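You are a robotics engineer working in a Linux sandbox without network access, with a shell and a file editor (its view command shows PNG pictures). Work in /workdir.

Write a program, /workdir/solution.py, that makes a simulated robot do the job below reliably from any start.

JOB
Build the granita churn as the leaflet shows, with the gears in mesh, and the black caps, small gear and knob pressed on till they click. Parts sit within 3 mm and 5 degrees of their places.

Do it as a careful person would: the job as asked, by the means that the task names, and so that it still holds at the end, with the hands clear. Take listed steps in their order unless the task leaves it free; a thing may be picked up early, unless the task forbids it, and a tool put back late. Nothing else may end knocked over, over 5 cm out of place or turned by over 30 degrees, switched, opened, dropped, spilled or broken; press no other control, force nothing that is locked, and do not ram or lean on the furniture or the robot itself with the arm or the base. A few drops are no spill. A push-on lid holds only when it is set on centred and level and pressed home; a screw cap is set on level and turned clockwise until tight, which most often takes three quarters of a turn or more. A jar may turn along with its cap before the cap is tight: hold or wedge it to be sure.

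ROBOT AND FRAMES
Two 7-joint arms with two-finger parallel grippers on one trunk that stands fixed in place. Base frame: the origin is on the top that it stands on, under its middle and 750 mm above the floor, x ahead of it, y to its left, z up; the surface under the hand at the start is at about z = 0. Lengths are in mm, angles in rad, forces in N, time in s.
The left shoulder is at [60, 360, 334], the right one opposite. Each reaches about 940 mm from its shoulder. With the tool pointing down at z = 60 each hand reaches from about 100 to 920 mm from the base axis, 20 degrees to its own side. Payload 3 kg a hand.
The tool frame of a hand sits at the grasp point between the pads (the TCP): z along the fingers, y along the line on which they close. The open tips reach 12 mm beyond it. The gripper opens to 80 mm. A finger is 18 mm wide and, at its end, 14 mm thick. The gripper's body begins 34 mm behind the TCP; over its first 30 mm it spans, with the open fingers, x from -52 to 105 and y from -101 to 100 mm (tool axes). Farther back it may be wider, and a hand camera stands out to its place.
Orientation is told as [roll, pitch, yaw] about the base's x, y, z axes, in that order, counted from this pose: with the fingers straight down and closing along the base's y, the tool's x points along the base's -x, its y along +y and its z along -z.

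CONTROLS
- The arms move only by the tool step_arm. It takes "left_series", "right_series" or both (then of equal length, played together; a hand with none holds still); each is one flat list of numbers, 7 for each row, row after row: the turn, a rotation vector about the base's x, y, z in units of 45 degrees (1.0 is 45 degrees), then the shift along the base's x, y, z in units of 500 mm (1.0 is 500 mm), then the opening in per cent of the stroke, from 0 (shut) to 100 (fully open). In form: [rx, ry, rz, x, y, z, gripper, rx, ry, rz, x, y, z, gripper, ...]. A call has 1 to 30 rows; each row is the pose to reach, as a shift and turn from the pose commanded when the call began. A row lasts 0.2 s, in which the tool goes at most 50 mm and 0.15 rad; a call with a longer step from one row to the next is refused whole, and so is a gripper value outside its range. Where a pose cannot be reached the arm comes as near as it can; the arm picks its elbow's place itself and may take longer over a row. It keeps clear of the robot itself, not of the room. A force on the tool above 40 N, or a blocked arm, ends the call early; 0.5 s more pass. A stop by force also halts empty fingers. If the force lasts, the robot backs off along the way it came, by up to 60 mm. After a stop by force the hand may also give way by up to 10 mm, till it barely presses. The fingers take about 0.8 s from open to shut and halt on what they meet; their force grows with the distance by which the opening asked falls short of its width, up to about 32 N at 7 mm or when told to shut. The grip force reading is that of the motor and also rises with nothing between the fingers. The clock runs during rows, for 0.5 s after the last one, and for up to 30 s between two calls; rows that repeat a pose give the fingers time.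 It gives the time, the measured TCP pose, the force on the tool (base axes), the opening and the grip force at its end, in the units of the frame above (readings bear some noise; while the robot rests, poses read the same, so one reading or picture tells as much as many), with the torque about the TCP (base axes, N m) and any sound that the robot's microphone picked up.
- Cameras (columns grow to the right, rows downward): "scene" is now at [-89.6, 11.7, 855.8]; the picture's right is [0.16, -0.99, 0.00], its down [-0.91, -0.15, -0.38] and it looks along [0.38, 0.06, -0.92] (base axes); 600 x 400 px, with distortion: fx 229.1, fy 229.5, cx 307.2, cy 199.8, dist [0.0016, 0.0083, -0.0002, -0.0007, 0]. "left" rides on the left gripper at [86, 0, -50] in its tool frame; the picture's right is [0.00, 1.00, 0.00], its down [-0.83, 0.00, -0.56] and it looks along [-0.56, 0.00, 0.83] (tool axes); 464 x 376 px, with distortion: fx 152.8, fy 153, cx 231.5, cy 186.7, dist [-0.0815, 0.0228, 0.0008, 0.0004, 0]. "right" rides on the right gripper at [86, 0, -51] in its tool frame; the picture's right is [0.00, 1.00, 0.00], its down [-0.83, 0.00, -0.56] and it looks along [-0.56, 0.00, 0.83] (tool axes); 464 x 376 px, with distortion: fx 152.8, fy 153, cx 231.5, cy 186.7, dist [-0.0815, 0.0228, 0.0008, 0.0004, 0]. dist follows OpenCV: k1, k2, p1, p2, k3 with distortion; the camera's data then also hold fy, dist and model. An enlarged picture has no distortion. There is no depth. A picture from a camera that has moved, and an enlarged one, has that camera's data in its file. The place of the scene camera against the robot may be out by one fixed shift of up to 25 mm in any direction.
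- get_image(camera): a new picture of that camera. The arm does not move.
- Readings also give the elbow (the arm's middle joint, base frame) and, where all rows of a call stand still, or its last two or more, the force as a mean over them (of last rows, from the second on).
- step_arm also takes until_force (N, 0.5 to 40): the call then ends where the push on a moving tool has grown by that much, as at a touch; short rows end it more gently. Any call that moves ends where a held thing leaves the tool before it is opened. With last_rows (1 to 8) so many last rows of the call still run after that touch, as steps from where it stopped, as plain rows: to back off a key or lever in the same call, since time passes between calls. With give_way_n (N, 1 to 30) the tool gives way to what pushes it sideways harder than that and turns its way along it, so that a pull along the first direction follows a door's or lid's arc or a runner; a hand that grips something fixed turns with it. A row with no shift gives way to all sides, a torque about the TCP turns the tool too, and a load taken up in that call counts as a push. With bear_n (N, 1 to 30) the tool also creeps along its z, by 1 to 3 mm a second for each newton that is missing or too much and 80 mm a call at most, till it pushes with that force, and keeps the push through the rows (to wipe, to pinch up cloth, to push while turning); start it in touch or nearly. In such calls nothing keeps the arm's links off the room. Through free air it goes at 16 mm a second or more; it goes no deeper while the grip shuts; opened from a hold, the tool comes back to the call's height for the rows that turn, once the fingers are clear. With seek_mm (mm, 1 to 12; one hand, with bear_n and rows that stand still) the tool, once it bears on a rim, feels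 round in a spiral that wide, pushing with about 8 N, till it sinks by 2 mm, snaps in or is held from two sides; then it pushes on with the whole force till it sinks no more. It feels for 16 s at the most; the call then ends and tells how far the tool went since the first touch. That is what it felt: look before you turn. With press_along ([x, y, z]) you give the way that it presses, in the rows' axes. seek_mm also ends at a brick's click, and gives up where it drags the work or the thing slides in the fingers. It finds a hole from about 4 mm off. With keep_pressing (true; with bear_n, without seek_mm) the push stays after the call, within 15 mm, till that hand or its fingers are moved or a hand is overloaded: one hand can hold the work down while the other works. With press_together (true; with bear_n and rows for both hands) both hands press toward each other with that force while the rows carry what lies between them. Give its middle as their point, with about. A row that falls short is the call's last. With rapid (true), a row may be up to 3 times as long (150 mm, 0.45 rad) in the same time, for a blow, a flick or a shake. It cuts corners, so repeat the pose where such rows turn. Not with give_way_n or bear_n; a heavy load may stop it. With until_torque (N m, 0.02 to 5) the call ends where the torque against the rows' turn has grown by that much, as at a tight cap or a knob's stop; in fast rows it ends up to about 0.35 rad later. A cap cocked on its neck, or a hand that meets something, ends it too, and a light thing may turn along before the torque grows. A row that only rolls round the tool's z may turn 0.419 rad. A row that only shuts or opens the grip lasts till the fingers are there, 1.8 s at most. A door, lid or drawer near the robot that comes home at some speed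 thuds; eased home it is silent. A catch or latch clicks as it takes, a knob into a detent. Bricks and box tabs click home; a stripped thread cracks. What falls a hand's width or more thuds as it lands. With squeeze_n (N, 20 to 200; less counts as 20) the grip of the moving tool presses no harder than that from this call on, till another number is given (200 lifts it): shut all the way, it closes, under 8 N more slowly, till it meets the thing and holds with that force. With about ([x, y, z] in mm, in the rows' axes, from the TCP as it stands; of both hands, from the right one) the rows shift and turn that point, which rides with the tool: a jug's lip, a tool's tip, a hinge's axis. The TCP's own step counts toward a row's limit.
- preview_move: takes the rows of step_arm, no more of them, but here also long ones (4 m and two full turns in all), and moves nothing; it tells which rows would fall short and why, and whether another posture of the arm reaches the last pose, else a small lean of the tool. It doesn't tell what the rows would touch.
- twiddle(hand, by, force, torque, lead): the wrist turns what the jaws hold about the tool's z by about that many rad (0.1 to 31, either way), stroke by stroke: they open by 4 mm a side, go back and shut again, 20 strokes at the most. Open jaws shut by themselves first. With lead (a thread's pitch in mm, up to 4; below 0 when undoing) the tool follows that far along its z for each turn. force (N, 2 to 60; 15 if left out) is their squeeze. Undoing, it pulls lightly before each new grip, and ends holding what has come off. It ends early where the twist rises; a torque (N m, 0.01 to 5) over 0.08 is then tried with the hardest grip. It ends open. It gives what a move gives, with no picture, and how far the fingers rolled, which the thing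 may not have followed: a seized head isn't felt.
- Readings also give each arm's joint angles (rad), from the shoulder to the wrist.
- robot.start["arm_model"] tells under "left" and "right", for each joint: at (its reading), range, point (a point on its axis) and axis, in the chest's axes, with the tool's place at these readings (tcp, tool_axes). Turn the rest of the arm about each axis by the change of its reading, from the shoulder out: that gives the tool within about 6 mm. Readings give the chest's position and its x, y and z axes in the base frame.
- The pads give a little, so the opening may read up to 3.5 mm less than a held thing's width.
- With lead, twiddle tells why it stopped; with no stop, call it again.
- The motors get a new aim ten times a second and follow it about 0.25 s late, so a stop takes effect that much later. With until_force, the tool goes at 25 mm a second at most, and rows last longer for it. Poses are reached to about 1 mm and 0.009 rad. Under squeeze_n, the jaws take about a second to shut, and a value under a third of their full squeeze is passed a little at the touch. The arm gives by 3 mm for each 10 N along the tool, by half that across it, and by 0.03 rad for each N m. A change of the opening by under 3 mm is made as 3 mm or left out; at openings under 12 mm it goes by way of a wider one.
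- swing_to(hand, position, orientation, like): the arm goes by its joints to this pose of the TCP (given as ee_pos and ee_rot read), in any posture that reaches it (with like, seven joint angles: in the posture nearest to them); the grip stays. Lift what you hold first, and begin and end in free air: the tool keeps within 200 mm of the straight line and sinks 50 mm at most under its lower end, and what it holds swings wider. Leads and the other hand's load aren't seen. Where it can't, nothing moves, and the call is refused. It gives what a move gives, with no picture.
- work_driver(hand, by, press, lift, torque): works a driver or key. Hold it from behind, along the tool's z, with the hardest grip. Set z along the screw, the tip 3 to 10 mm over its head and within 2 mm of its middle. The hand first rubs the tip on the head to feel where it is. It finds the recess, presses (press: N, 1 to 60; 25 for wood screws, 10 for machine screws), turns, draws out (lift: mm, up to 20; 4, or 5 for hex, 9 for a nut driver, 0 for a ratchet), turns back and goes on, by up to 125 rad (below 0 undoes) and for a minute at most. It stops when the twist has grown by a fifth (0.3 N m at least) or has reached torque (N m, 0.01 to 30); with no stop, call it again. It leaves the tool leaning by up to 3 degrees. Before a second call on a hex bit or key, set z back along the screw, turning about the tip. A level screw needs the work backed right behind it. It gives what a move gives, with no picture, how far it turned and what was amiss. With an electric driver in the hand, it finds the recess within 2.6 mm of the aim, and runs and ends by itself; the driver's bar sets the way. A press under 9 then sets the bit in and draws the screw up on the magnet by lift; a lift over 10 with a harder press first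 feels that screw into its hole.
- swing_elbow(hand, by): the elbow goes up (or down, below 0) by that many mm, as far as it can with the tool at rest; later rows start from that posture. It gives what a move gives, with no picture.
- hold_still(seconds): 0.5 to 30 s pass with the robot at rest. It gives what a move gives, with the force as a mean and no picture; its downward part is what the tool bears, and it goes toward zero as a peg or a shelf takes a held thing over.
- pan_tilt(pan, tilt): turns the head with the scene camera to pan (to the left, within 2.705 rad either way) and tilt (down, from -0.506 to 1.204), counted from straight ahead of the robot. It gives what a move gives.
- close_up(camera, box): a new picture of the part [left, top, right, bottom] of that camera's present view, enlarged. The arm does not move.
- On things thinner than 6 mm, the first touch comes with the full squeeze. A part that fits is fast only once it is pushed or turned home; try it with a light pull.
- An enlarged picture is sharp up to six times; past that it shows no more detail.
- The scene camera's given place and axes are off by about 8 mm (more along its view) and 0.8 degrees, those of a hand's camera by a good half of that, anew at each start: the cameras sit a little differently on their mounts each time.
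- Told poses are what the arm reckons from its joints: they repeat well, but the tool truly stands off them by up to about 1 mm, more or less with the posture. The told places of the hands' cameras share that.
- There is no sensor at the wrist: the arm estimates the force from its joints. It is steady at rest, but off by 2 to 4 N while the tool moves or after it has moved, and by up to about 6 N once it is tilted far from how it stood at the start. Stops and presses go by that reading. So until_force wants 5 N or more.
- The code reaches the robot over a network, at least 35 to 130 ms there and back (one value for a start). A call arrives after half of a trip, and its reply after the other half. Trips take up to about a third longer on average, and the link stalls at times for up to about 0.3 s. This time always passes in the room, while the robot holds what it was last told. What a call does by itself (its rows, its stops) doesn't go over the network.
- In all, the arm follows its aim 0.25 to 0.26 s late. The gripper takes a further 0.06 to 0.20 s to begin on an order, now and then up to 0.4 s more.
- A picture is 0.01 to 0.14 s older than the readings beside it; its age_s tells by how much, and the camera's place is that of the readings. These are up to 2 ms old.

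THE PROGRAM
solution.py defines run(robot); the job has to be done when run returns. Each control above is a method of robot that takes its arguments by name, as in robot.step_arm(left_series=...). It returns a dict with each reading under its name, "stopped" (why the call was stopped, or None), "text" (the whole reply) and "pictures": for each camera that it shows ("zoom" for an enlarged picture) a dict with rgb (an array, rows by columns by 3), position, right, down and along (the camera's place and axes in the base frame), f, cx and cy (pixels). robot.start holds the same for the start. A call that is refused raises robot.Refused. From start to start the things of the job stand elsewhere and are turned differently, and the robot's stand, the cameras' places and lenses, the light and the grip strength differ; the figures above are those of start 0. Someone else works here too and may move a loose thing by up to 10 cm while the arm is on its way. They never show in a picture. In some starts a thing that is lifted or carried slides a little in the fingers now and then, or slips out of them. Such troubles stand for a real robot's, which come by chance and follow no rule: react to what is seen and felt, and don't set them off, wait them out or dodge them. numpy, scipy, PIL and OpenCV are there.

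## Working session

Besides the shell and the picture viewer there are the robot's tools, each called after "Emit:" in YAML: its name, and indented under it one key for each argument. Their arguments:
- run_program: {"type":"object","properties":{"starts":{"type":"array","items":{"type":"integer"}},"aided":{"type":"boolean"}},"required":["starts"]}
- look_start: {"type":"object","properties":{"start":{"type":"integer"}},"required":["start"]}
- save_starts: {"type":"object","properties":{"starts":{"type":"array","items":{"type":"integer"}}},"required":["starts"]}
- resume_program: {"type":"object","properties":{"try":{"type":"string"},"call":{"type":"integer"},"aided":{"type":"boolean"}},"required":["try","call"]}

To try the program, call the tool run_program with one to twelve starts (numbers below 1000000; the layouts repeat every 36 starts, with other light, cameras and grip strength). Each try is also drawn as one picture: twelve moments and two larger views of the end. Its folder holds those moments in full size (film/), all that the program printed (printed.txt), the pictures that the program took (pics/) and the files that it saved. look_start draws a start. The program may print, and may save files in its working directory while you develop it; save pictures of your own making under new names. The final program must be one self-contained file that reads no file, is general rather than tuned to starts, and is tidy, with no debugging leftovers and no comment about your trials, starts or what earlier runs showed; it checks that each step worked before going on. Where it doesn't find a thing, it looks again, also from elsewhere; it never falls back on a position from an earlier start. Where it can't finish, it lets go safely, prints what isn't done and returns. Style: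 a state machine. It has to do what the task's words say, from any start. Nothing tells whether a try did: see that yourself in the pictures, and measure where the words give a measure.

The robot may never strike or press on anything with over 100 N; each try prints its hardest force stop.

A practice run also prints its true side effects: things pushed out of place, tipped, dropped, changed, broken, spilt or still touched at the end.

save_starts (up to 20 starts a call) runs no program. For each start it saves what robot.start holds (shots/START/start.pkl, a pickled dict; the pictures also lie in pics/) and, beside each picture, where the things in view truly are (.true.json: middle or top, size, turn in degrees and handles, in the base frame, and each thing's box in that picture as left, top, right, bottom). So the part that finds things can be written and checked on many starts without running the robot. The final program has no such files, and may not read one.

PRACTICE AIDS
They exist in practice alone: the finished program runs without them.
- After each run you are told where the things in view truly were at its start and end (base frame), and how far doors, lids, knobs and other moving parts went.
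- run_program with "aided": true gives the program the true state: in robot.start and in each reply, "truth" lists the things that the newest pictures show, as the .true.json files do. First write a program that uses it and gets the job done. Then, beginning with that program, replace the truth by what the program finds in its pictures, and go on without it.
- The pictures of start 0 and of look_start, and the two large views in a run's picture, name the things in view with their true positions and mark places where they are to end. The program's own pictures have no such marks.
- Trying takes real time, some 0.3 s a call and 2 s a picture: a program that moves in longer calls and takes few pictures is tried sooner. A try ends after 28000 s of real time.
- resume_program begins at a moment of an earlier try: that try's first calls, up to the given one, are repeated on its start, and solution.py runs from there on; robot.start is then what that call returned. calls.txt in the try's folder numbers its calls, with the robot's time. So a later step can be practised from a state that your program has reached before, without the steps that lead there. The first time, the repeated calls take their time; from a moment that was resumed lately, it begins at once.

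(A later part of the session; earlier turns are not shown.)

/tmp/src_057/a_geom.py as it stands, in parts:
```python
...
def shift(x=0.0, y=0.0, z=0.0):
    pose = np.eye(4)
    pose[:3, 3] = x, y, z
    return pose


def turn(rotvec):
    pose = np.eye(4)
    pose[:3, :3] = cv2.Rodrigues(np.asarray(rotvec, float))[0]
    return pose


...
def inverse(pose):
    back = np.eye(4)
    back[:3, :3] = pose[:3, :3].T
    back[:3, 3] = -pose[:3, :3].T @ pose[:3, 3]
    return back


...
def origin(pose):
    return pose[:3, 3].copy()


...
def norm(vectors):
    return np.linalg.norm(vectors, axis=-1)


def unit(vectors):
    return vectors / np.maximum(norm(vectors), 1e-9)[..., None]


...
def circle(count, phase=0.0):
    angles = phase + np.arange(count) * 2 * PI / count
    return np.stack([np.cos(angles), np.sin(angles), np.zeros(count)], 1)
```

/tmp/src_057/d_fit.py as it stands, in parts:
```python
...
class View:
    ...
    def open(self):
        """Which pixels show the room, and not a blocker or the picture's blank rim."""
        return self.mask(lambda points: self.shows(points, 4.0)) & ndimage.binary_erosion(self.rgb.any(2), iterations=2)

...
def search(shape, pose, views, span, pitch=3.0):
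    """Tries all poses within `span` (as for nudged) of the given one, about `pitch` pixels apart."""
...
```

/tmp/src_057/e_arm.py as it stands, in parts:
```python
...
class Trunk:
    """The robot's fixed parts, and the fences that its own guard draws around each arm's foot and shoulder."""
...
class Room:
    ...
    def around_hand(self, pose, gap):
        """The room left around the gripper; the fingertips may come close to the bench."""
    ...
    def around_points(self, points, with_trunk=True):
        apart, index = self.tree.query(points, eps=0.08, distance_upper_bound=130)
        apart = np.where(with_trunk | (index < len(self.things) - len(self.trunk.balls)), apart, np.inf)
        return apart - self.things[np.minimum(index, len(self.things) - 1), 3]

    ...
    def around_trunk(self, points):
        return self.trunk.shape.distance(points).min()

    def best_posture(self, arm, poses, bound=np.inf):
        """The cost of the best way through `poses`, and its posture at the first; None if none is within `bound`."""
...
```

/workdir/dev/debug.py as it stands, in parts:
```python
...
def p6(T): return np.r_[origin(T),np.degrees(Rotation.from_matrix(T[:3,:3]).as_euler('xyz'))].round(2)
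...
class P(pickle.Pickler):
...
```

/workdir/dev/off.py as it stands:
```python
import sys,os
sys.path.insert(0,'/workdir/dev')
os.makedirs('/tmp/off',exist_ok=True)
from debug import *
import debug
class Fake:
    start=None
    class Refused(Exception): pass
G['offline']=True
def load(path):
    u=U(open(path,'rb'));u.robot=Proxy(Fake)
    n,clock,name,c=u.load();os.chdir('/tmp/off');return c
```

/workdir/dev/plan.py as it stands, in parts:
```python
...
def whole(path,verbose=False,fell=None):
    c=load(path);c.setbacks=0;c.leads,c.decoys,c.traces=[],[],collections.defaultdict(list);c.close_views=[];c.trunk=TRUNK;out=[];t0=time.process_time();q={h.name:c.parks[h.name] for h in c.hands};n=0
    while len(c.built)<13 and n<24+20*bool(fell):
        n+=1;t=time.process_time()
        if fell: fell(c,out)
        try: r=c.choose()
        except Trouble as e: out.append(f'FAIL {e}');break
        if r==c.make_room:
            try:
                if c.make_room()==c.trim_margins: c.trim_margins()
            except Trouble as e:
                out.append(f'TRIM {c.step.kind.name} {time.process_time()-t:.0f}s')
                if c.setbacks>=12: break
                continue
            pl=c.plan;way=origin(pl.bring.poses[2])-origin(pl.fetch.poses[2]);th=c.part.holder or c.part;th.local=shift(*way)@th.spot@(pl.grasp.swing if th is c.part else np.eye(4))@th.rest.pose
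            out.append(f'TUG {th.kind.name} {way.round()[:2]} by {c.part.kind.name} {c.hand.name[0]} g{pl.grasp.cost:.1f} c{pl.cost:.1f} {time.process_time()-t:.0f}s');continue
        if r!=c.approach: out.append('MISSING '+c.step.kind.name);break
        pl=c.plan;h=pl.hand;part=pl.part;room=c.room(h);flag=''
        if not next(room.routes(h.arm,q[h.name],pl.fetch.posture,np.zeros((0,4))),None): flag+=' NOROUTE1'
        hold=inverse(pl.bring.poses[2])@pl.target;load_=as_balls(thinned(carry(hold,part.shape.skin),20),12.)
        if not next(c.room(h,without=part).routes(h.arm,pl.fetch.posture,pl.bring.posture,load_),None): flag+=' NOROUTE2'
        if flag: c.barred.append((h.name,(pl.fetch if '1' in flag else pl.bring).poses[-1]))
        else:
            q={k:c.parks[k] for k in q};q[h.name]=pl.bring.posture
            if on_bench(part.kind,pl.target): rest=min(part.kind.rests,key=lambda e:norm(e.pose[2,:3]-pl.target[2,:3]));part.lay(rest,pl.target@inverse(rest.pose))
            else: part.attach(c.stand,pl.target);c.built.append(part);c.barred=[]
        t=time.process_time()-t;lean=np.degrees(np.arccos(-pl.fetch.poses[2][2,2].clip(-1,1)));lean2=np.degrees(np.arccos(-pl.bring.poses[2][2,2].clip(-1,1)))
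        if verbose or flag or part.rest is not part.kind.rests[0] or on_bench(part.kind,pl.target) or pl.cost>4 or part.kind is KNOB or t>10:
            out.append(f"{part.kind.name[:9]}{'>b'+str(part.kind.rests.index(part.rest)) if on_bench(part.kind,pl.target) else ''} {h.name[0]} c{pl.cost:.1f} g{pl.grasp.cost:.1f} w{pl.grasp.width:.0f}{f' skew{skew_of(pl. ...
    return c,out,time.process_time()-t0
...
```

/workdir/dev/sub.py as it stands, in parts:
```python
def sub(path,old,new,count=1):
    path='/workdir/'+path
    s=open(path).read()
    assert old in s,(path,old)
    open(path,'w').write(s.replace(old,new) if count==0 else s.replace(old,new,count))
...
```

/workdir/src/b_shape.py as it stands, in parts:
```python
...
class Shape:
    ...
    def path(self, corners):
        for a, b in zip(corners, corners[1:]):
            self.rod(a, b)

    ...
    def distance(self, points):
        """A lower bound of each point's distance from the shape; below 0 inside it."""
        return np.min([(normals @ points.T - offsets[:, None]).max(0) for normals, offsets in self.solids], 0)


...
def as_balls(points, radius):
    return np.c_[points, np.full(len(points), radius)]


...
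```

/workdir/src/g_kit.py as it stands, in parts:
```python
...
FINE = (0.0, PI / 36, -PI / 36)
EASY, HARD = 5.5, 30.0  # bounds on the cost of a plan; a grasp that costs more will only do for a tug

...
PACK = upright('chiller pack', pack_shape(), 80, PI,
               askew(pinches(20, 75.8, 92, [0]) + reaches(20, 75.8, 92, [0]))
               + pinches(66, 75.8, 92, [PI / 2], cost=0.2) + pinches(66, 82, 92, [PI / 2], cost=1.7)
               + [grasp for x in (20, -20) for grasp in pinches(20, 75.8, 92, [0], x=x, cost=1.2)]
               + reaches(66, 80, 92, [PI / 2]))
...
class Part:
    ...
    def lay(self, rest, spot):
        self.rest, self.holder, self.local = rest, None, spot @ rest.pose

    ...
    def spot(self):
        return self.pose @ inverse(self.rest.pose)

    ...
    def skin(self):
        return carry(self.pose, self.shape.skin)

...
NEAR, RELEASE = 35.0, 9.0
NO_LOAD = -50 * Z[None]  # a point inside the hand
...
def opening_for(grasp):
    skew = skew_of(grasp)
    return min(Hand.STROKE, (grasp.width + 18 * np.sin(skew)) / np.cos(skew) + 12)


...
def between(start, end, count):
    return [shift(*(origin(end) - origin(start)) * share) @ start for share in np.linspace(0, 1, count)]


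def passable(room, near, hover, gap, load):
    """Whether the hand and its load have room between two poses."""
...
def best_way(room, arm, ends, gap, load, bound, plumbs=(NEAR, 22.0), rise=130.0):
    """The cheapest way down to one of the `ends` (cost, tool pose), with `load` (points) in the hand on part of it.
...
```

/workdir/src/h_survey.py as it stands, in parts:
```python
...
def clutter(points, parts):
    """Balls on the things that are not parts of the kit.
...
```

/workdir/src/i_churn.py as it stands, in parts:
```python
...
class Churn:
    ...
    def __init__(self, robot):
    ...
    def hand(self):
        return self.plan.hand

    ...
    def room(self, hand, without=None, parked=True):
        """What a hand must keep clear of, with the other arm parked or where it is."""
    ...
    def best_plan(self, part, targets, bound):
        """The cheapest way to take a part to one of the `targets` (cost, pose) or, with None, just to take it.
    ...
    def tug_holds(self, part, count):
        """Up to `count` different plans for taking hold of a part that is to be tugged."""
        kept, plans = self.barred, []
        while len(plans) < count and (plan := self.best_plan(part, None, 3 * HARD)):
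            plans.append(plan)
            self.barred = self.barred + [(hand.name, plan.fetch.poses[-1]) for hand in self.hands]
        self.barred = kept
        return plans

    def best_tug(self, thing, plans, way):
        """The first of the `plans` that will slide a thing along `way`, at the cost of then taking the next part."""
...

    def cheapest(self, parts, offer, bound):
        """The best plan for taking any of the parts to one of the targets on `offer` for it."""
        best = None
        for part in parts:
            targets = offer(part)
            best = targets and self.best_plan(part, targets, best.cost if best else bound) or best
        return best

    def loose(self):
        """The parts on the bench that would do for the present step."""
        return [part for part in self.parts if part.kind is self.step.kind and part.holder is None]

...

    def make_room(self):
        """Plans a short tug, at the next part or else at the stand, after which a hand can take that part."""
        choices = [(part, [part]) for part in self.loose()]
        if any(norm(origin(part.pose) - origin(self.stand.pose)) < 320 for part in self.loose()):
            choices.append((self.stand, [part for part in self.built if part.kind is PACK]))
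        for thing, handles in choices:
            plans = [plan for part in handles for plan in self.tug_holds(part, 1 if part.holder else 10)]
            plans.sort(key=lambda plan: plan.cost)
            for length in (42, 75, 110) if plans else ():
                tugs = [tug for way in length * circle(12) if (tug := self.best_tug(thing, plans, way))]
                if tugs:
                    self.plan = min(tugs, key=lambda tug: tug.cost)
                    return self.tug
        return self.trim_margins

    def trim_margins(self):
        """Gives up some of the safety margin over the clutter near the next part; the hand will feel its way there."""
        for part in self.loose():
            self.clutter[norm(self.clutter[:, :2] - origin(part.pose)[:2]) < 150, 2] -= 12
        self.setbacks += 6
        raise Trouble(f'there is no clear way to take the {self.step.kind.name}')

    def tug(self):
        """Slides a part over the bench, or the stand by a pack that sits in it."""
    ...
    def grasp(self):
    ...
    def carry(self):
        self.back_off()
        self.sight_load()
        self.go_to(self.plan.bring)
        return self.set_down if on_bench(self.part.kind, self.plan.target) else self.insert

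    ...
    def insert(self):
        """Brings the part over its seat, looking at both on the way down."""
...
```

```bash
cd /workdir; cat > /tmp/t3.py <<'E'
import sys,time; sys.path.insert(0,'/workdir/dev')
from off import *
c=load('/workdir/runs/'+sys.argv[1])
c.barred=[]
k=c.loose()[0]; kept=c.stand.local; kk=k.spot
print(origin(kept), p6(k.spot))
dice=np.random.default_rng(1)
for i in range(14):
    d=dice.normal(size=6)*(2,2,.03,1.5,1.5,.08)
    c.stand.local=shift(d[0],d[1])@kept@turn(Z*d[2])
    k.lay(k.rest,shift(d[3],d[4])@kk@turn(Z*(d[5]+PI*(i%2))))
    plans=[p for part in c.built[:4] for p in c.tug_holds(part,1)]
    s=c.stand.local;c.stand.local=shift(110,-60)@s
    a=c.best_plan(k,None,HARD); b=c.best_plan(k,None,3*HARD)
    c.stand.local=s
    print(d.round(1),i%2,[(round(p.cost,1),p.hand.name[0],origin(p.fetch.poses[2]).round().tolist()) for p in plans],f"{a.cost if a else -1:5.1f}/{b.cost if b else -1:5.1f}",flush=True)
E
python3 /tmp/t3.py 063_start330/ck/0688_choose.pkl & python3 /tmp/t3.py 063_start366/ck/0676_choose.pkl > /tmp/o2; wait; cat /tmp/o2
```

```text
[ 300.05 -379.68   -0.13] [ 157.47 -298.73    0.      0.      0.    118.37]
[ 0.7  1.6  0.  -2.   1.4  0. ] 0 [(np.float64(2.7), 'r', [358.0, -376.0, 102.0])]  -1.0/ 46.7
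[-1.1  1.2  0.   0.4  0.   0. ] 1 [(np.float64(2.7), 'r', [356.0, -377.0, 102.0])]  14.9/ 14.9
[-1.5 -0.3 -0.   0.9  0.1 -0. ] 0 [(np.float64(2.8), 'r', [356.0, -380.0, 102.0])]  14.9/ 14.9
[-1.6 -0.5  0.  -0.4  1.9  0.1] 1 [(np.float64(2.7), 'r', [355.0, -379.0, 102.0])]  14.9/ 14.9
[-5.4 -3.8 -0.  -0.6  0.3  0. ] 0 [(np.float64(2.8), 'r', [352.0, -383.0, 102.0])]  15.2/ 15.2
[ 4.2 -2.2 -0.   3.1  1.   0.1] 1 [(np.float64(2.8), 'r', [361.0, -381.0, 102.0])]  14.3/ 14.3
[-1.  -3.3  0.   0.2 -1.8 -0.1] 0 [(np.float64(2.8), 'r', [356.0, -382.0, 102.0])]  -1.0/ 46.6
[-0.1 -1.9 -0.   0.1  0.1 -0. ] 1 [(np.float64(2.7), 'r', [357.0, -381.0, 102.0])]  15.1/ 15.1
[ 1.2  1.8  0.  -1.2  1.1 -0. ] 0 [(np.float64(2.7), 'r', [358.0, -376.0, 102.0])]  -1.0/ 46.6
[ 1.8 -2.1  0.  -0.  -1.9 -0. ] 1 [(np.float64(2.9), 'r', [359.0, -379.0, 102.0])]  -1.0/ 46.6
[ 0.1  0.5 -0.  -1.7  0.3 -0. ] 0 [(np.float64(2.9), 'r', [357.0, -380.0, 102.0])]  -1.0/ 46.6
[ 0.5  1.5 -0.   0.4  1.8 -0. ] 1 [(np.float64(2.8), 'r', [358.0, -380.0, 102.0])]  14.9/ 14.9
[-1.6  1.5  0.   1.3 -0.5 -0.1] 0 [(np.float64(2.7), 'r', [355.0, -377.0, 102.0])]  -1.0/ 46.6
[-0.2 -0.9  0.   0.3 -2.4 -0.1] 1 [(np.float64(2.8), 'r', [357.0, -378.0, 102.0])]  -1.0/ 46.7
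[ 303.37 -381.55   -0.13] [ 157.48 -298.6     0.      0.      0.    118.29]
[ 0.7  1.6  0.  -2.   1.4  0. ] 0 [(np.float64(2.9), 'r', [362.0, -380.0, 102.0])]  -1.0/ 46.7
[-1.1  1.2  0.   0.4  0.   0. ] 1 [(np.float64(2.9), 'r', [360.0, -381.0, 102.0])]  14.9/ 14.9
[-1.5 -0.3 -0.   0.9  0.1 -0. ] 0 [(np.float64(2.7), 'r', [360.0, -383.0, 102.0])]  14.9/ 14.9
[-1.6 -0.5  0.  -0.4  1.9  0.1] 1 [(np.float64(2.8), 'r', [360.0, -383.0, 102.0])]  14.9/ 14.9
[-5.4 -3.8 -0.  -0.6  0.3  0. ] 0 [(np.float64(2.8), 'r', [356.0, -386.0, 102.0])]  15.1/ 15.1
[ 4.2 -2.2 -0.   3.1  1.   0.1] 1 [(np.float64(3.1), 'r', [366.0, -385.0, 107.0])]  14.2/ 14.2
[-1.  -3.3  0.   0.2 -1.8 -0.1] 0 [(np.float64(3.0), 'r', [360.0, -385.0, 102.0])]  -1.0/ 46.6
[-0.1 -1.9 -0.   0.1  0.1 -0. ] 1 [(np.float64(2.9), 'r', [361.0, -384.0, 102.0])]  15.1/ 15.1
[ 1.2  1.8  0.  -1.2  1.1 -0. ] 0 [(np.float64(2.9), 'r', [362.0, -380.0, 102.0])]  -1.0/ 46.6
[ 1.8 -2.1  0.  -0.  -1.9 -0. ] 1 [(np.float64(3.0), 'r', [363.0, -383.0, 102.0])]  -1.0/ 46.6
[ 0.1  0.5 -0.  -1.7  0.3 -0. ] 0 [(np.float64(3.0), 'r', [361.0, -383.0, 102.0])]  -1.0/ 46.6
[ 0.5  1.5 -0.   0.4  1.8 -0. ] 1 [(np.float64(3.1), 'r', [362.0, -384.0, 107.0])]  14.9/ 14.9
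[-1.6  1.5  0.   1.3 -0.5 -0.1] 0 [(np.float64(2.8), 'r', [359.0, -380.0, 102.0])]  -1.0/ 46.6
[-0.2 -0.9  0.   0.3 -2.4 -0.1] 1 [(np.float64(3.0), 'r', [361.0, -382.0, 102.0])]  -1.0/ 46.6
```

```bash
cd /workdir; python3 - <<'E'
import glob,re,collections
d=collections.defaultdict(list)
for f in sorted(glob.glob('runs/0[3-6]*_start*/log.txt')):
    run,st=re.search(r'runs/(\d+)_start(\d+)',f).groups()
    t=open(f).read()
    if 'FORCED' in t or int(run)<39 or 'STATE rise' not in t: continue
    costs=[(float(m.group(2)),m.group(1)) for m in re.finditer(r'plan ([a-z ]+?) (?:left|right) cost ([\d.]+)',t)]
    tugs=re.findall(r'STATE tug (\d+)',t)
    d[int(st)%36].append(f"{st}:{max(costs)[0]:.0f}{max(costs)[1][:5]}"+(' T'+','.join(tugs) if tugs else '')+(' TRIM' if 'STATE trim' in t else '') if costs else st)
for k in range(36): print(k,' | '.join(d[k]))
E
grep -n "def best_tug" -A18 src/i_churn.py | head -3
```

```text
0 72:10cap | 36 | 180:10cap TRIM | 216:9cap | 252:9cap
1 73:9knob | 37 | 181:8knob T3,3,3,3 | 217:9bridg
2 74:11knob | 38 | 182 | 218:10knob | 254:10knob
3 147:8cap | 219:8cap
4 184:12paddl TRIM | 220:9bridg TRIM
5 149:8knob T9,9 | 185:2chill | 221:8knob T9 | 257:8knob T9
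6 78:19knob T11,12,12 | 186 | 222:12knob T11,12,12,12,12 | 258:12knob T11,12,12,12 | 330:12knob T11,12,12,12 | 366:12knob T11,12,12,12
7 151:11knob | 223:9bridg | 223:12knob
8 188 | 224:9cap
9 153:12knob | 189 | 225:12knob | 261:12knob
10 82:23knob T3,3,3,12 | 226:19knob T3,3,3,3,3,12,12
11 155:14knob | 227:13knob
12 192:5large | 192 | 228:5cap
13 157:8bridg | 229:8bridg
14 194:7bridg | 194 | 230:7bridg
15 123:5chill | 231:5chill
16 196:5chill | 196 | 232:5cap
17 89:7bridg | 53 | 233:8bridg
18 90:16knob | 54 | 234:5chill
19 91:7bridg T10,10,10,10,10,10,10,10,10,10,10,10,10,10,10,10,10,10,10,10 | 91:8knob T10,10,10 | 235:11knob T10,10 | 307:8knob T10
20 236:14knob | 308:14knob
21 93:4chill T10,10,10,10,10,10,10,10,10,10,10,10,10,10,10,10,10,10,10,10 | 93:16knob T10 | 237:16knob T10 | 309:13knob T10
22 130:11chill | 94:7bridg | 238:7bridg | 310:7bridg
23 239:14chill T3 | 311:9knob
24 240:8bridg | 312:8bridg
25 133 | 241:4chill | 313:4chill
26 242:6cap
27 63:4can | 243:4chill
28 64:9bridg | 244:9bridg
29 101:7chill | 101:9large | 245:7large
30 66:14knob | 66:16knob | 246:14knob
31 103:5can | 139:11bridg T7,9 | 139:10bridg T7,9 | 175:12bridg T7,9 | 211:10bridg T7,9 | 247:12bridg T7 TRIM
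32 68:7bridg | 248:7bridg
33 105:14knob TRIM | 249:17knob TRIM
34 106:13knob T12 | 250:13knob T12
35 71:5chill | 251:14knob T12,12
423:    def best_tug(self, thing, plans, way):
424-        """The first of the `plans` that will slide a thing along `way`, at the cost of then taking the next part."""
425-        body = np.vstack([part.skin[::4] for part in self.parts if thing in (part, part.holder)])
```

```bash
cd /workdir; python3 - <<'E'
import sys; sys.path.insert(0,'dev')
from sub import sub, between
between('src/i_churn.py','    def best_tug(','    def cheapest(','''    def best_tug(self, thing, plans, way, bound):
        """The first of the `plans` that will slide a thing along `way`, at the cost of then taking the next part.

        That cost must be within `bound`. The stand lags behind the pack by which it is tugged.
        """
        body = np.vstack([part.skin[::4] for part in self.parts if thing in (part, part.holder)])
        rooms, kept = {hand: self.room(hand, without=thing) for hand in self.hands}, thing.local
        for plan in plans:
            start, end, hand = plan.fetch.poses[2], shift(*way) @ plan.fetch.poses[2], plan.hand
            if (passable(rooms[hand], start, end, plan.grasp.width, carry(inverse(start), body))
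                    and rooms[hand].best_posture(hand.arm, [start, end])):
                thing.local = shift(*way) @ kept
                away = best_way(self.room(hand, without=plan.part), hand.arm, [(0.0, end)], plan.grasp.width + RELEASE,
                                NO_LOAD, HARD)
                thing.local = shift(*way - 10 * unit(way) * (thing is self.stand)) @ kept
                takes = [take.cost - norm(origin(part.pose) - origin(self.stand.pose)) / 200
                         for part in self.loose() if away and (take := self.best_plan(part, None, bound))]
                thing.local = kept
                if away:
                    return takes and plan._replace(cost=min(takes), bring=away)

''')
between('src/i_churn.py','    def make_room(','    def trim_margins(','''    def make_room(self):
        """Plans a short tug, at the next part or else at the stand, after which a hand can take that part.

        If no hand gets at the part at all, it will also do that one can then tug it.
        """
        choices = [(part, self.tug_holds(part, 10), HARD) for part in self.loose()]
        if any(norm(origin(part.pose) - origin(self.stand.pose)) < 320 for part in self.loose()):
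            handles = [plan for part in self.built if part.kind is PACK for plan in self.tug_holds(part, 1)]
            bounds = [HARD] if any(plans for _, plans, _ in choices) else [HARD, TUG_ONLY]
            choices += [(self.stand, sorted(handles, key=lambda plan: plan.cost), bound) for bound in bounds]
        for thing, plans, bound in choices:
            for length in (42, 75, 110) if plans else ():
                tugs = [tug for way in length * circle(12) if (tug := self.best_tug(thing, plans, way, bound))]
                if tugs:
                    self.plan = min(tugs, key=lambda tug: tug.cost)
                    return self.tug
        return self.trim_margins

''')
sub('src/i_churn.py','self.best_plan(part, None, 3 * HARD)','self.best_plan(part, None, TUG_ONLY)')
sub('src/g_kit.py',"EASY, HARD = 5.5, 30.0  # bounds on the cost of a plan; a grasp that costs more will only do for a tug",
"EASY, HARD, TUG_ONLY = 5.5, 30.0, 90.0  # bounds on the cost of a plan; a grasp over HARD will only do for a tug")
E
grep -n "3 \* HARD" src/*.py; awk 'length>120{print FILENAME": "FNR}' src/*.py
cat > dev/shake.py <<'E'
"""Offline: plan the rest of the job with everything shaken a little. usage: shake.py SEED CK..."""
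from off import *
import plan as PL
seed=int(sys.argv[1])
for path in sys.argv[2:]:
    dice=np.random.default_rng(seed);seed+=1000
    state={'first':True,'stand':None}
    def fell(c,out):
        if state['first']:
            state['first']=False
            c.clutter[:,:2]+=dice.normal(size=2)*2
            c.stand.local=shift(*dice.normal(size=2)*1.0)@c.stand.local
            for p in c.parts[1:]:
                if p.holder is None: p.lay(p.rest,shift(*dice.normal(size=2)*1.5)@p.spot@turn(Z*dice.normal()*.04))
        elif out and out[-1].startswith('TUG stand') and len(out)!=state.get('n'):
            way=origin(c.stand.pose)-state['stand'];c.stand.local=shift(*-unit(way)*dice.uniform(6,13))@c.stand.local@turn(Z*dice.normal()*.06)
        state['n']=len(out);state['stand']=origin(c.stand.pose).copy()
    c,out,t=PL.whole(path if path[0]=='/' else '/workdir/'+path,fell=fell)
    print(path[-32:],'OK' if len(c.built)==13 else 'FAILED',f'{t:.0f}s',' | '.join(out),flush=True)
    if len(c.built)<13:
        c.failed=None
        with open(f'/workdir/dev/hard/s{seed}.pkl','wb') as o: P(o).dump((0,0,'choose',c))
E
A=runs/063_start330/ck/0688_choose.pkl; B=runs/063_start366/ck/0676_choose.pkl
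(timeout 280 python3 dev/shake.py 1 $A $A $A $A > /tmp/o1 2>&1 &  timeout 280 python3 dev/shake.py 2 $B $B $B $B > /tmp/o2 2>&1; wait); cat /tmp/o1 /tmp/o2
```

```text
/063_start330/ck/0688_choose.pkl OK 26s TUG stand [ 38. -65.] by chiller pack r g1.2 c13.8 16s | TUG knob [21. 36.] by knob l g11.8 c10.1 6s | knob>b0 l c12.1 g9.7 w33 l23/23 3s | knob l c3.1 g0.4 w18 l37/51 1s
/063_start330/ck/0688_choose.pkl OK 43s TUG stand [ 38. -65.] by chiller pack r g1.2 c45.7 35s | TUG knob [21. 36.] by knob l g43.6 c10.3 5s | knob>b0 l c12.2 g9.7 w33 l23/23 3s | knob l c2.5 g0.4 w18 l37/51 1s
/063_start330/ck/0688_choose.pkl OK 42s TUG stand [ 65. -38.] by chiller pack r g1.2 c48.8 35s | TUG knob [ 0. 42.] by knob l g46.6 c11.3 3s | knob>b0 l c13.9 g9.7 w33 l23/23 3s | knob l c3.2 g0.0 w18 l45/43 1s
/063_start330/ck/0688_choose.pkl FAILED 70s TUG stand [ 95. -55.] by chiller pack r g1.2 c45.6 38s | TRIM knob 16s | TRIM knob 16s
/063_start366/ck/0676_choose.pkl OK 27s TUG stand [ 38. -65.] by chiller pack r g1.2 c13.2 16s | TUG knob [21. 36.] by knob l g11.1 c9.9 7s | knob>b0 l c11.9 g9.7 w33 l23/23 3s | knob l c2.4 g0.4 w18 l37/51 1s
/063_start366/ck/0676_choose.pkl OK 44s TUG stand [ 38. -65.] by chiller pack r g1.2 c45.6 35s | TUG knob [36. 21.] by knob l g43.6 c10.0 5s | knob>b0 l c12.0 g9.7 w33 l23/23 3s | knob l c2.6 g0.4 w18 l37/51 1s
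/063_start366/ck/0676_choose.pkl OK 25s TUG stand [ 38. -65.] by chiller pack r g1.2 c13.8 15s | TUG knob [21. 36.] by knob l g11.8 c9.9 6s | knob>b0 l c11.8 g9.7 w33 l23/23 3s | knob l c2.7 g0.4 w18 l37/51 1s
/063_start366/ck/0676_choose.pkl OK 23s TUG stand [ 65. -38.] by chiller pack r g1.2 c14.1 15s | TUG knob [21. 36.] by knob l g11.8 c10.1 5s | knob>b0 l c12.1 g9.7 w33 l23/23 2s | knob l c3.2 g0.0 w18 l45/43 1s
```

```bash
cd /workdir; ls -t dev/hard | head -2; cat > /tmp/t4.py <<'E'
import sys,time; sys.path.insert(0,'/workdir/dev')
from off import *
c=load('/workdir/dev/hard/'+sys.argv[1])
c.barred=[]
k=c.loose()[0]
print(origin(c.stand.pose), p6(k.spot))
plans=c.tug_holds(k,10)
for p in plans: print(round(p.cost,1),p.hand.name,p.grasp.width,round(p.grasp.cost,1),origin(p.fetch.poses[2]).round(),p.fetch.poses[2][:3,2].round(2), round(c.room(p.hand,without=k).around_hand(p.fetch.poses[2],opening_for(p.grasp)),1))
thing=k;kept=k.local
body = np.vstack([part.skin[::4] for part in c.parts if thing in (part, part.holder)])
rooms={hand: c.room(hand, without=thing) for hand in c.hands}
for length in (42,75):
    row=[]
    for way in length*circle(12):
        ok=''
        for plan in plans:
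            start, end, hand = plan.fetch.poses[2], shift(*way) @ plan.fetch.poses[2], plan.hand
            poses = between(start, end, 13);load_=carry(inverse(start), body)
            passed = np.vstack([carry(pose, load_) for pose in poses[4::2]]);room=rooms[hand]
            if room.around_trunk(passed) <= 4: ok+='t'
            elif room.around_points(passed, False).min() <= 3: ok+='p'
            elif not all(room.around_hand(pose, plan.grasp.width) > 1.5 for pose in poses): ok+='h'
            elif not room.best_posture(hand.arm, [start, end]): ok+='b'
            else:
                thing.local=shift(*way)@kept
                away = best_way(c.room(hand, without=plan.part), hand.arm, [(0.0, end)], plan.grasp.width + RELEASE, NO_LOAD, HARD)
                ok+=('Y' if c.best_plan(k,None,HARD) else 'n') if away else 'a'
                thing.local=kept
        row.append(f"{way[:2].round().astype(int).tolist()}{ok}")
    print(length,' '.join(row))
E
python3 /tmp/t4.py s4001.pkl; sed -n '/^class Trunk/,/^class Room/p' src/e_arm.py
```

```text
s4001.pkl
f2_0.pkl
[ 388.73 -428.59   -0.13] [ 156.24 -300.      0.      0.      0.    113.37]
46.9 left 33 43.6 [ 163. -297.   19.] [-0.75 -0.32 -0.58] 1.5
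42 [42, 0]h [36, 21]h [21, 36]h [0, 42]h [-21, 36]h [-36, 21]h [-42, 0]t [-36, -21]t [-21, -36]t [0, -42]h [21, -36]h [36, -21]h
75 [75, 0]h [65, 37]h [38, 65]h [0, 75]h [-37, 65]h [-65, 37]h [-75, 0]t [-65, -37]t [-38, -65]t [0, -75]h [38, -65]h [65, -38]h
class Trunk:
    """The robot's fixed parts, and the fences that its own guard draws around each arm's foot and shoulder."""

    SHOULDER_FENCE = 135.0

    def __init__(self, shoulders):
        self.shape, self.shoulders, self.axes = trunk_shape(shoulders), np.array(shoulders), np.array(shoulders)[:, :2]
        fences = [(x, y, z) + (FOOT_RADIUS + 4) * circle(120) for x, y in self.axes for z in range(4, 260, 5)]
        outside = self.shape.skin[norm(self.shape.skin[:, None, :2] - self.axes).min(1) > FOOT_RADIUS + 2]
        self.balls = np.vstack([as_balls(outside, 4.0), as_balls(np.vstack(fences), 0.0)])

    def way_out(self, points):
        """The shift that takes points on the bench out from under the arms' feet."""
        nearest = min((points[:, None, :2] - self.axes).reshape(-1, 2), key=norm)
        return np.r_[unit(nearest) * max(FOOT_RADIUS + 7 - norm(nearest), 0), 0]


class Room:
```

```bash
cd /workdir; grep -n "FOOT_RADIUS" src/*.py; sed -n '/^def trunk_shape/,/^$/p' src/*.py; cat src/f_hand.py | sed -n 1,199p
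```

```text
src/c_parts.py:24:FOOT_RADIUS = 100.0
src/c_parts.py:159:        shape.turned([(73, 0), (70, 33), (FOOT_RADIUS, 33), (FOOT_RADIUS, 260)], x, y)
src/e_arm.py:110:        fences = [(x, y, z) + (FOOT_RADIUS + 4) * circle(120) for x, y in self.axes for z in range(4, 260, 5)]
src/e_arm.py:111:        outside = self.shape.skin[norm(self.shape.skin[:, None, :2] - self.axes).min(1) > FOOT_RADIUS + 2]
src/e_arm.py:117:        return np.r_[unit(nearest) * max(FOOT_RADIUS + 7 - norm(nearest), 0), 0]
def trunk_shape(shoulders):
    """The camera's mast and the arms' feet, which overhang the bench."""
    shape = Shape()
    shape.turned([(45, 0), (45, 85)])
    shape.rounded_block((-92, -27, 83), (74, 27, 107), 0.0)
    shape.rod((0, 0, 105), (-140, 0, 800), 16)
    for x, y, _ in shoulders:
        shape.turned([(73, 0), (70, 33), (FOOT_RADIUS, 33), (FOOT_RADIUS, 260)], x, y)
        shape.rounded_block((x - 150, y - 92, 0), (x - 12, y + 92, 25), 0.0)
        shape.rounded_block((x - 140, y - 72, 25), (x - 20, y + 72, 80), 0.0)
    return shape


# ---------------------------------------------------------------- driving the hands

FINEST_PIXEL = 0.17  # mm; the shapes are no truer than that


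class Trouble(Exception):
    """A step did not go as planned; the state machine decides what to do about it."""


class NoWay(Trouble):
    """An arm found no clear way to where it should go."""


class FellShort(Trouble):
    """An arm could not go all the way."""


class Bumped(Trouble):
    """A hand has met something on its way."""


class Lost(Trouble):
    """A part is not where it should be."""


class StandMoved(Trouble):
    """The stand is not where it was."""


class Hand:
    """One arm with its gripper and camera."""

    STROKE = 80.0

    def __init__(self, robot, name):
        self.robot, self.name, self.reading = robot, name, robot.start
        self.arm = Arm(robot.start['arm_model'][name], robot.start['chest position'])
        self.lens = robot.start['pictures'][name]
        self.mounts = [inverse(self.pose) @ camera_pose(self.lens)]
        self.correction, self.aimed = np.eye(4), False
        self.opening = self.STROKE
        self.load, self.held_gap = np.zeros((0, 4)), 0.0
        self.clicks, self.wood = 0, None

    @property
    def pose(self):
        pose = shift(*self.reading[self.name + '_ee_pos'])
        pose[:3, :3] = Rotation.from_euler('xyz', self.reading[self.name + '_ee_rot']).as_matrix()
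        return pose @ POINTING_DOWN

    @property
    def joints(self):
        return np.array(self.reading[self.name + '_joint angles'])

    @property
    def gap(self):
        return self.reading[self.name + '_finger_gap']

    @property
    def force(self):
        return np.array(self.reading[self.name + '_force'])

    @property
    def clearance(self):
        """How far the gripper is above the bench."""
        return carry(self.pose, hand_corners(round(self.gap)))[:, 2].min()

    @property
    def mount(self):
        """Where the camera is told to sit on the tool, averaged over the readings."""
        mount = shift(*np.median([origin(pose) for pose in self.mounts], 0))
        mount[:3, :3] = Rotation.from_matrix([pose[:3, :3] for pose in self.mounts]).mean().as_matrix()
        return mount

    def take_on(self, points):
        """From now on the hand carries a thing with these points (tool frame)."""
        self.load, self.held_gap = as_balls(thinned(points, 20), 12.0), self.gap

    def unload(self):
        self.load, self.held_gap = np.zeros((0, 4)), 0.0

    def note(self, reading):
        self.reading = reading
        self.clicks += any(word in str(reading.get('heard')) for word in ('snap', 'click'))
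        if self.gap < max(self.held_gap - 5, self.held_gap / 2):
            self.unload()
            raise Lost(f'the {self.name} hand has lost its load')
        return reading

    def series(self, steps):
        return {self.name + '_series': [float(value) for step in steps for value in (
            *np.divide(step[3:], PI / 4), *np.divide(step[:3], 500), 100 * self.opening / self.STROKE)]}

    def steps_to(self, poses):
        return [np.r_[origin(pose) - origin(self.pose), rotvec_between(self.pose, pose)] for pose in poses]

    def can_follow(self, poses):
        """Whether the robot itself finds the way through these poses in reach."""
        return 'every row is in reach' in self.robot.preview_move(**self.series(self.steps_to(poses)))['text']

    def rows(self, steps, **options):
        """Plays steps (shift, turn) from the commanded pose; tells whether all of them were played."""
        reading = self.note(self.robot.step_arm(**self.series(steps), **options))
        if any('out of reach' in key for key in reading):
            raise FellShort(f'the {self.name} arm fell short of its pose')
        return not reading['stopped']

    def slide(self, way, turning=(0, 0, 0), pace=30.0, **options):
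        """Moves the tool by `way` in a straight line, `pace` mm to a row; tells whether nothing stopped it."""
        count = max(1, int(np.ceil(max(norm(way) / pace, norm(turning) / 0.11))))
        step = np.r_[way, turning] / count
        return all(self.rows(np.outer(np.arange(1, min(30, count - done) + 1), step), **options)
                   for done in range(0, count, 30))

    def move(self, pose, **options):
        if not self.slide(origin(pose) - origin(self.pose), rotvec_between(self.pose, pose), **options):
            raise Bumped(f'the {self.name} hand was stopped on its way')

    def align(self, pose, points):
        """Moves to a pose and takes up what the arm lags, till `points` (tool frame) are over their places."""
        for _ in range(4):
            self.move(pose)
            if norm((carry(pose, points) - carry(self.pose, points))[:, :2]).max() < 0.6:
                break

    def grip(self, opening, **options):
        self.opening = float(np.clip(opening, 0, self.STROKE))
        self.rows(np.zeros((1, 6)), **options)

    def travel(self, goal, room):
        """Goes by the joints to a posture, on a way that is clear of the room."""
        for _ in range(3):
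            start = self.joints
            for way in itertools.islice(room.routes(self.arm, start, goal, self.load), 4):
                postures = [joints for begin, end in zip([start] + way, way) for joints in np.linspace(
                    begin, end, 2 + int(np.abs(end - begin)[:6].max()))[1:]]
                if all(self.swing(joints) or self.glide(joints) for joints in postures):
                    return
                if np.abs(self.joints - start).max() > 0.05:
                    break
            else:
                break
        raise NoWay(f'the {self.name} arm found no clear way')

    def swing(self, joints):
        """Has the robot swing the arm to a posture; tells whether it would."""
        pose = self.arm.tool(joints)
        angles = Rotation.from_matrix((pose @ POINTING_DOWN)[:3, :3]).as_euler('xyz')
        try:
            reading = self.robot.swing_to(hand=self.name, position=origin(pose).tolist(), orientation=angles.tolist(),
                                          like=joints.tolist())
        except self.robot.Refused:
            return False
        if self.note(reading)['stopped']:
            raise Bumped(f'the {self.name} arm was stopped on its way: {reading["stopped"]}')
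        return True

    def glide(self, joints):
        """The same by rows, which the robot plays closer to its trunk than it will swing."""
        count = 1 + int(np.abs(joints - self.joints).sum() / 0.05)
        poses = [self.arm.tool(each) for each in np.linspace(self.joints, joints, count + 1)[1:]]
        for done in range(0, count, 30):
            if not self.can_follow(poses[done:done + 30]):
                return False
            if not self.rows(self.steps_to(poses[done:done + 30])):
                raise Bumped(f'the {self.name} arm was stopped on its way')
        return True

    def view(self, picture):
        told = camera_pose(picture)
        self.mounts = self.mounts[-40:] + [inverse(self.pose) @ told]
        tool = told @ inverse(self.mount)
        view = View(picture, told @ self.correction, [(hand_shape(round(self.gap)), tool)], self.wood)
        view.hand, view.told, view.tool = self, told, tool
        return view

    def look_wide(self):
        return self.view(self.robot.get_image(camera=self.name)['pictures'][self.name])

    def look(self, box):
        box = [int(round(value)) for value in box]
        return self.view(self.robot.close_up(camera=self.name, box=box)['pictures']['zoom'])

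    def look_at(self, points, margin):
        """An enlarged picture that takes in the points and `margin` mm around them."""
        lens = self.lens
        local = carry(inverse(self.pose @ self.mount @ self.correction), np.atleast_2d(points))
        depth = np.maximum(local[:, 2:], 30)
        flat = np.clip(local[:, :2] / depth, -1.6, 1.6)
        square = (flat ** 2).sum(1, keepdims=True)
        bulge = 1 + lens['dist'][0] * square + lens['dist'][1] * square ** 2
        pixels = (lens['cx'], lens['cy']) + lens['f'] * flat * bulge
        extra = lens['f'] * margin / depth * np.sqrt(1 + square)
        size = np.array(lens['rgb'].shape[1::-1])
        low, high = (pixels - extra).min(0), (pixels + extra).max(0)
        half = size / 2 * np.clip(((high - low) / size).max(), max(1 / 6, FINEST_PIXEL * lens['f'] / depth.mean()), 1)
        middle = np.clip((low + high) / 2, half, size - half)
        return self.look(np.r_[middle - half, middle + half])
```

```bash
cd /workdir; python3 - <<'E'
import sys; sys.path.insert(0,'dev')
from sub import sub, between
sub('src/e_arm.py','''    def __init__(self, shoulders):
        self.shape, self.shoulders''','''    def __init__(self, shoulders, margin=4.0):
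        self.shape, self.shoulders''')
sub('src/e_arm.py','(FOOT_RADIUS + 4) * circle(120) for x, y in self.axes for z in range(4, 260, 5)]','(FOOT_RADIUS + margin) * circle(120) for x, y in self.axes for z in range(4, 260, 5)]')
sub('src/e_arm.py','as_balls(outside, 4.0)','as_balls(outside, margin)')
sub('src/i_churn.py','''        """Gives up some of the safety margin over the clutter near the next part; the hand will feel its way there."""
        for part in self.loose():
            self.clutter[norm(self.clutter[:, :2] - origin(part.pose)[:2]) < 150, 2] -= 12
''','''        """Gives up some of the safety margins near the next part; the hand will feel its way there."""
        for part in self.loose():
            self.clutter[norm(self.clutter[:, :2] - origin(part.pose)[:2]) < 150, 2] -= 12
            if self.trunk.shape.distance(part.skin).min() < 30:
                self.trunk = Trunk(self.trunk.shoulders, margin=1.0)
''')
E
awk 'length>120{print FILENAME": "FNR}' src/*.py
sed -i 's/if c.setbacks>=12: break/if c.setbacks>=18: break/' dev/plan.py
(timeout 250 python3 dev/plan.py @s4001 > /tmp/o1 2>&1 & timeout 250 python3 dev/shake.py 11 dev/lay/10.pkl > /tmp/o2 2>&1; wait); cat /tmp/o1 /tmp/o2
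```

```text
s4001 27s TRIM knob 17s | TUG knob [36. 21.] by knob l g11.8 c9.8 6s | knob>b0 l c12.1 g9.7 w33 l23/23 3s | knob l c3.7 g0.4 w18 l37/51 1s
dev/lay/10.pkl OK 48s chiller p r c4.4 g1.2 w66 l23/23 1s | TUG stand [42.  0.] by chiller pack r g0.7 c6.9 6s | chiller p>b0 r c10.6 g3.5 w66 l34/34 3s | can r c4.1 g2.5 w4 l0/0 1s | lid r c3.1 g1.0 w27 l23/23 13s | small gea r c4.2 g2.4 w16 l50/50 3s | TUG knob [ 21. -36.] by knob r g50.1 c11.3 5s | knob>b0 r c14.4 g10.7 w33 l46/46 4s | knob l c3.8 g0.0 w18 l45/43 1s
```

```bash
cd /workdir; C23=$(ls runs/*_start239/ck/*choose* | head -1); L() { for i in "$@"; do echo -n "dev/lay/$i.pkl "; done; }; 
(timeout 560 python3 dev/shake.py 21 $(L 6 10 31 34 1 19 33 6 10 35 5 21 4 0) > /tmp/o1 2>&1 & timeout 560 python3 dev/shake.py 22 $(L 35 5 21) $C23 $(L 4 0 9 11 18 20 30 2 7 31 34 1 19 33) > /tmp/o2 2>&1; wait); cat /tmp/o1 /tmp/o2 | python3 -c "
import sys
for l in sys.stdin:
    h,*r=l.strip().split(' | ')
    import re
    keep=[x for x in [h]+r if x is h or re.search('TUG|TRIM|FAIL|NOROUTE|MISSING',x) or re.search(r' c(1[3-9]|2\d)',x)]
    print(' | '.join(keep)[:420])
"
```

```text
dev/lay/6.pkl OK 118s chiller p l c4.1 g0.5 w20 l11/11 4s | TUG stand [-75.   0.] by chiller pack r g1.2 c3.1 19s | TUG stand [ 38. -65.] by chiller pack r g1.2 c13.8 16s | TUG knob [21. 36.] by knob l g11.8 c10.0 6s
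dev/lay/10.pkl FAILED 74s chiller p r c4.6 g1.2 w66 l23/23 1s | TRIM chiller pack 23s | TRIM chiller pack 23s | TRIM chiller pack 24s
dev/lay/31.pkl OK 87s chiller p r c4.1 g1.2 w66 l23/23 2s | TUG stand [ 0. 42.] by chiller pack r g1.2 c9.3 25s | TUG cap [ 21. -36.] by cap r g35.1 c2.9 14s
dev/lay/34.pkl OK 47s chiller p>b0 r c7.2 g3.4 w66 l54/54 8s | TUG stand [-65.  38.] by chiller pack r g1.2 c10.4 13s
dev/lay/1.pkl OK 39s chiller p r c4.2 g1.2 w66 l23/23 1s
dev/lay/19.pkl OK 52s chiller p>b0 r c5.4 g2.0 w66 l32/32 4s | TUG stand [-38.  65.] by chiller pack l g0.7 c2.7 22s
dev/lay/33.pkl OK 30s TRIM chiller pack 1s | knob>b0 r c16.6 g11.1 w18 skew0.65 l0/0 3s
dev/lay/35.pkl OK 28s chiller p l c4.1 g1.2 w66 l23/23 2s
dev/lay/5.pkl OK 36s chiller p r c4.1 g0.6 w20 l11/11 4s
dev/lay/21.pkl OK 32s chiller p r c4.1 g1.2 w66 l23/23 2s
/055_start239/ck/0075_choose.pkl OK 28s chiller p l c4.0 g0.7 w66 l11/11 1s
dev/lay/4.pkl OK 47s chiller p>b0 r c5.1 g1.8 w20 l34/34 10s
dev/lay/0.pkl OK 25s chiller p r c4.5 g1.8 w20 l11/11 1s
dev/lay/9.pkl OK 28s can l c4.1 g2.5 w4 l0/0 2s
dev/lay/11.pkl OK 19s chiller p l c5.4 g1.7 w20 l11/11 0s | knob>b0 r c13.0 g7.7 w18 l46/46 4s
dev/lay/18.pkl OK 25s chiller p l c4.5 g0.7 w66 l11/11 2s | knob>b0 l c13.7 g7.7 w18 l46/46 4s
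dev/lay/20.pkl OK 25s chiller p>b0 r c5.0 g2.2 w66 l46/46 4s
dev/lay/30.pkl OK 34s chiller p>b0 r c6.9 g3.0 w20 l34/34 3s | knob>b0 r c14.2 g9.7 w33 l23/23 5s
dev/lay/2.pkl OK 47s chiller p r c4.1 g1.2 w66 l23/23 1s
dev/lay/7.pkl OK 34s can l c4.1 g2.5 w4 l0/0 2s
```

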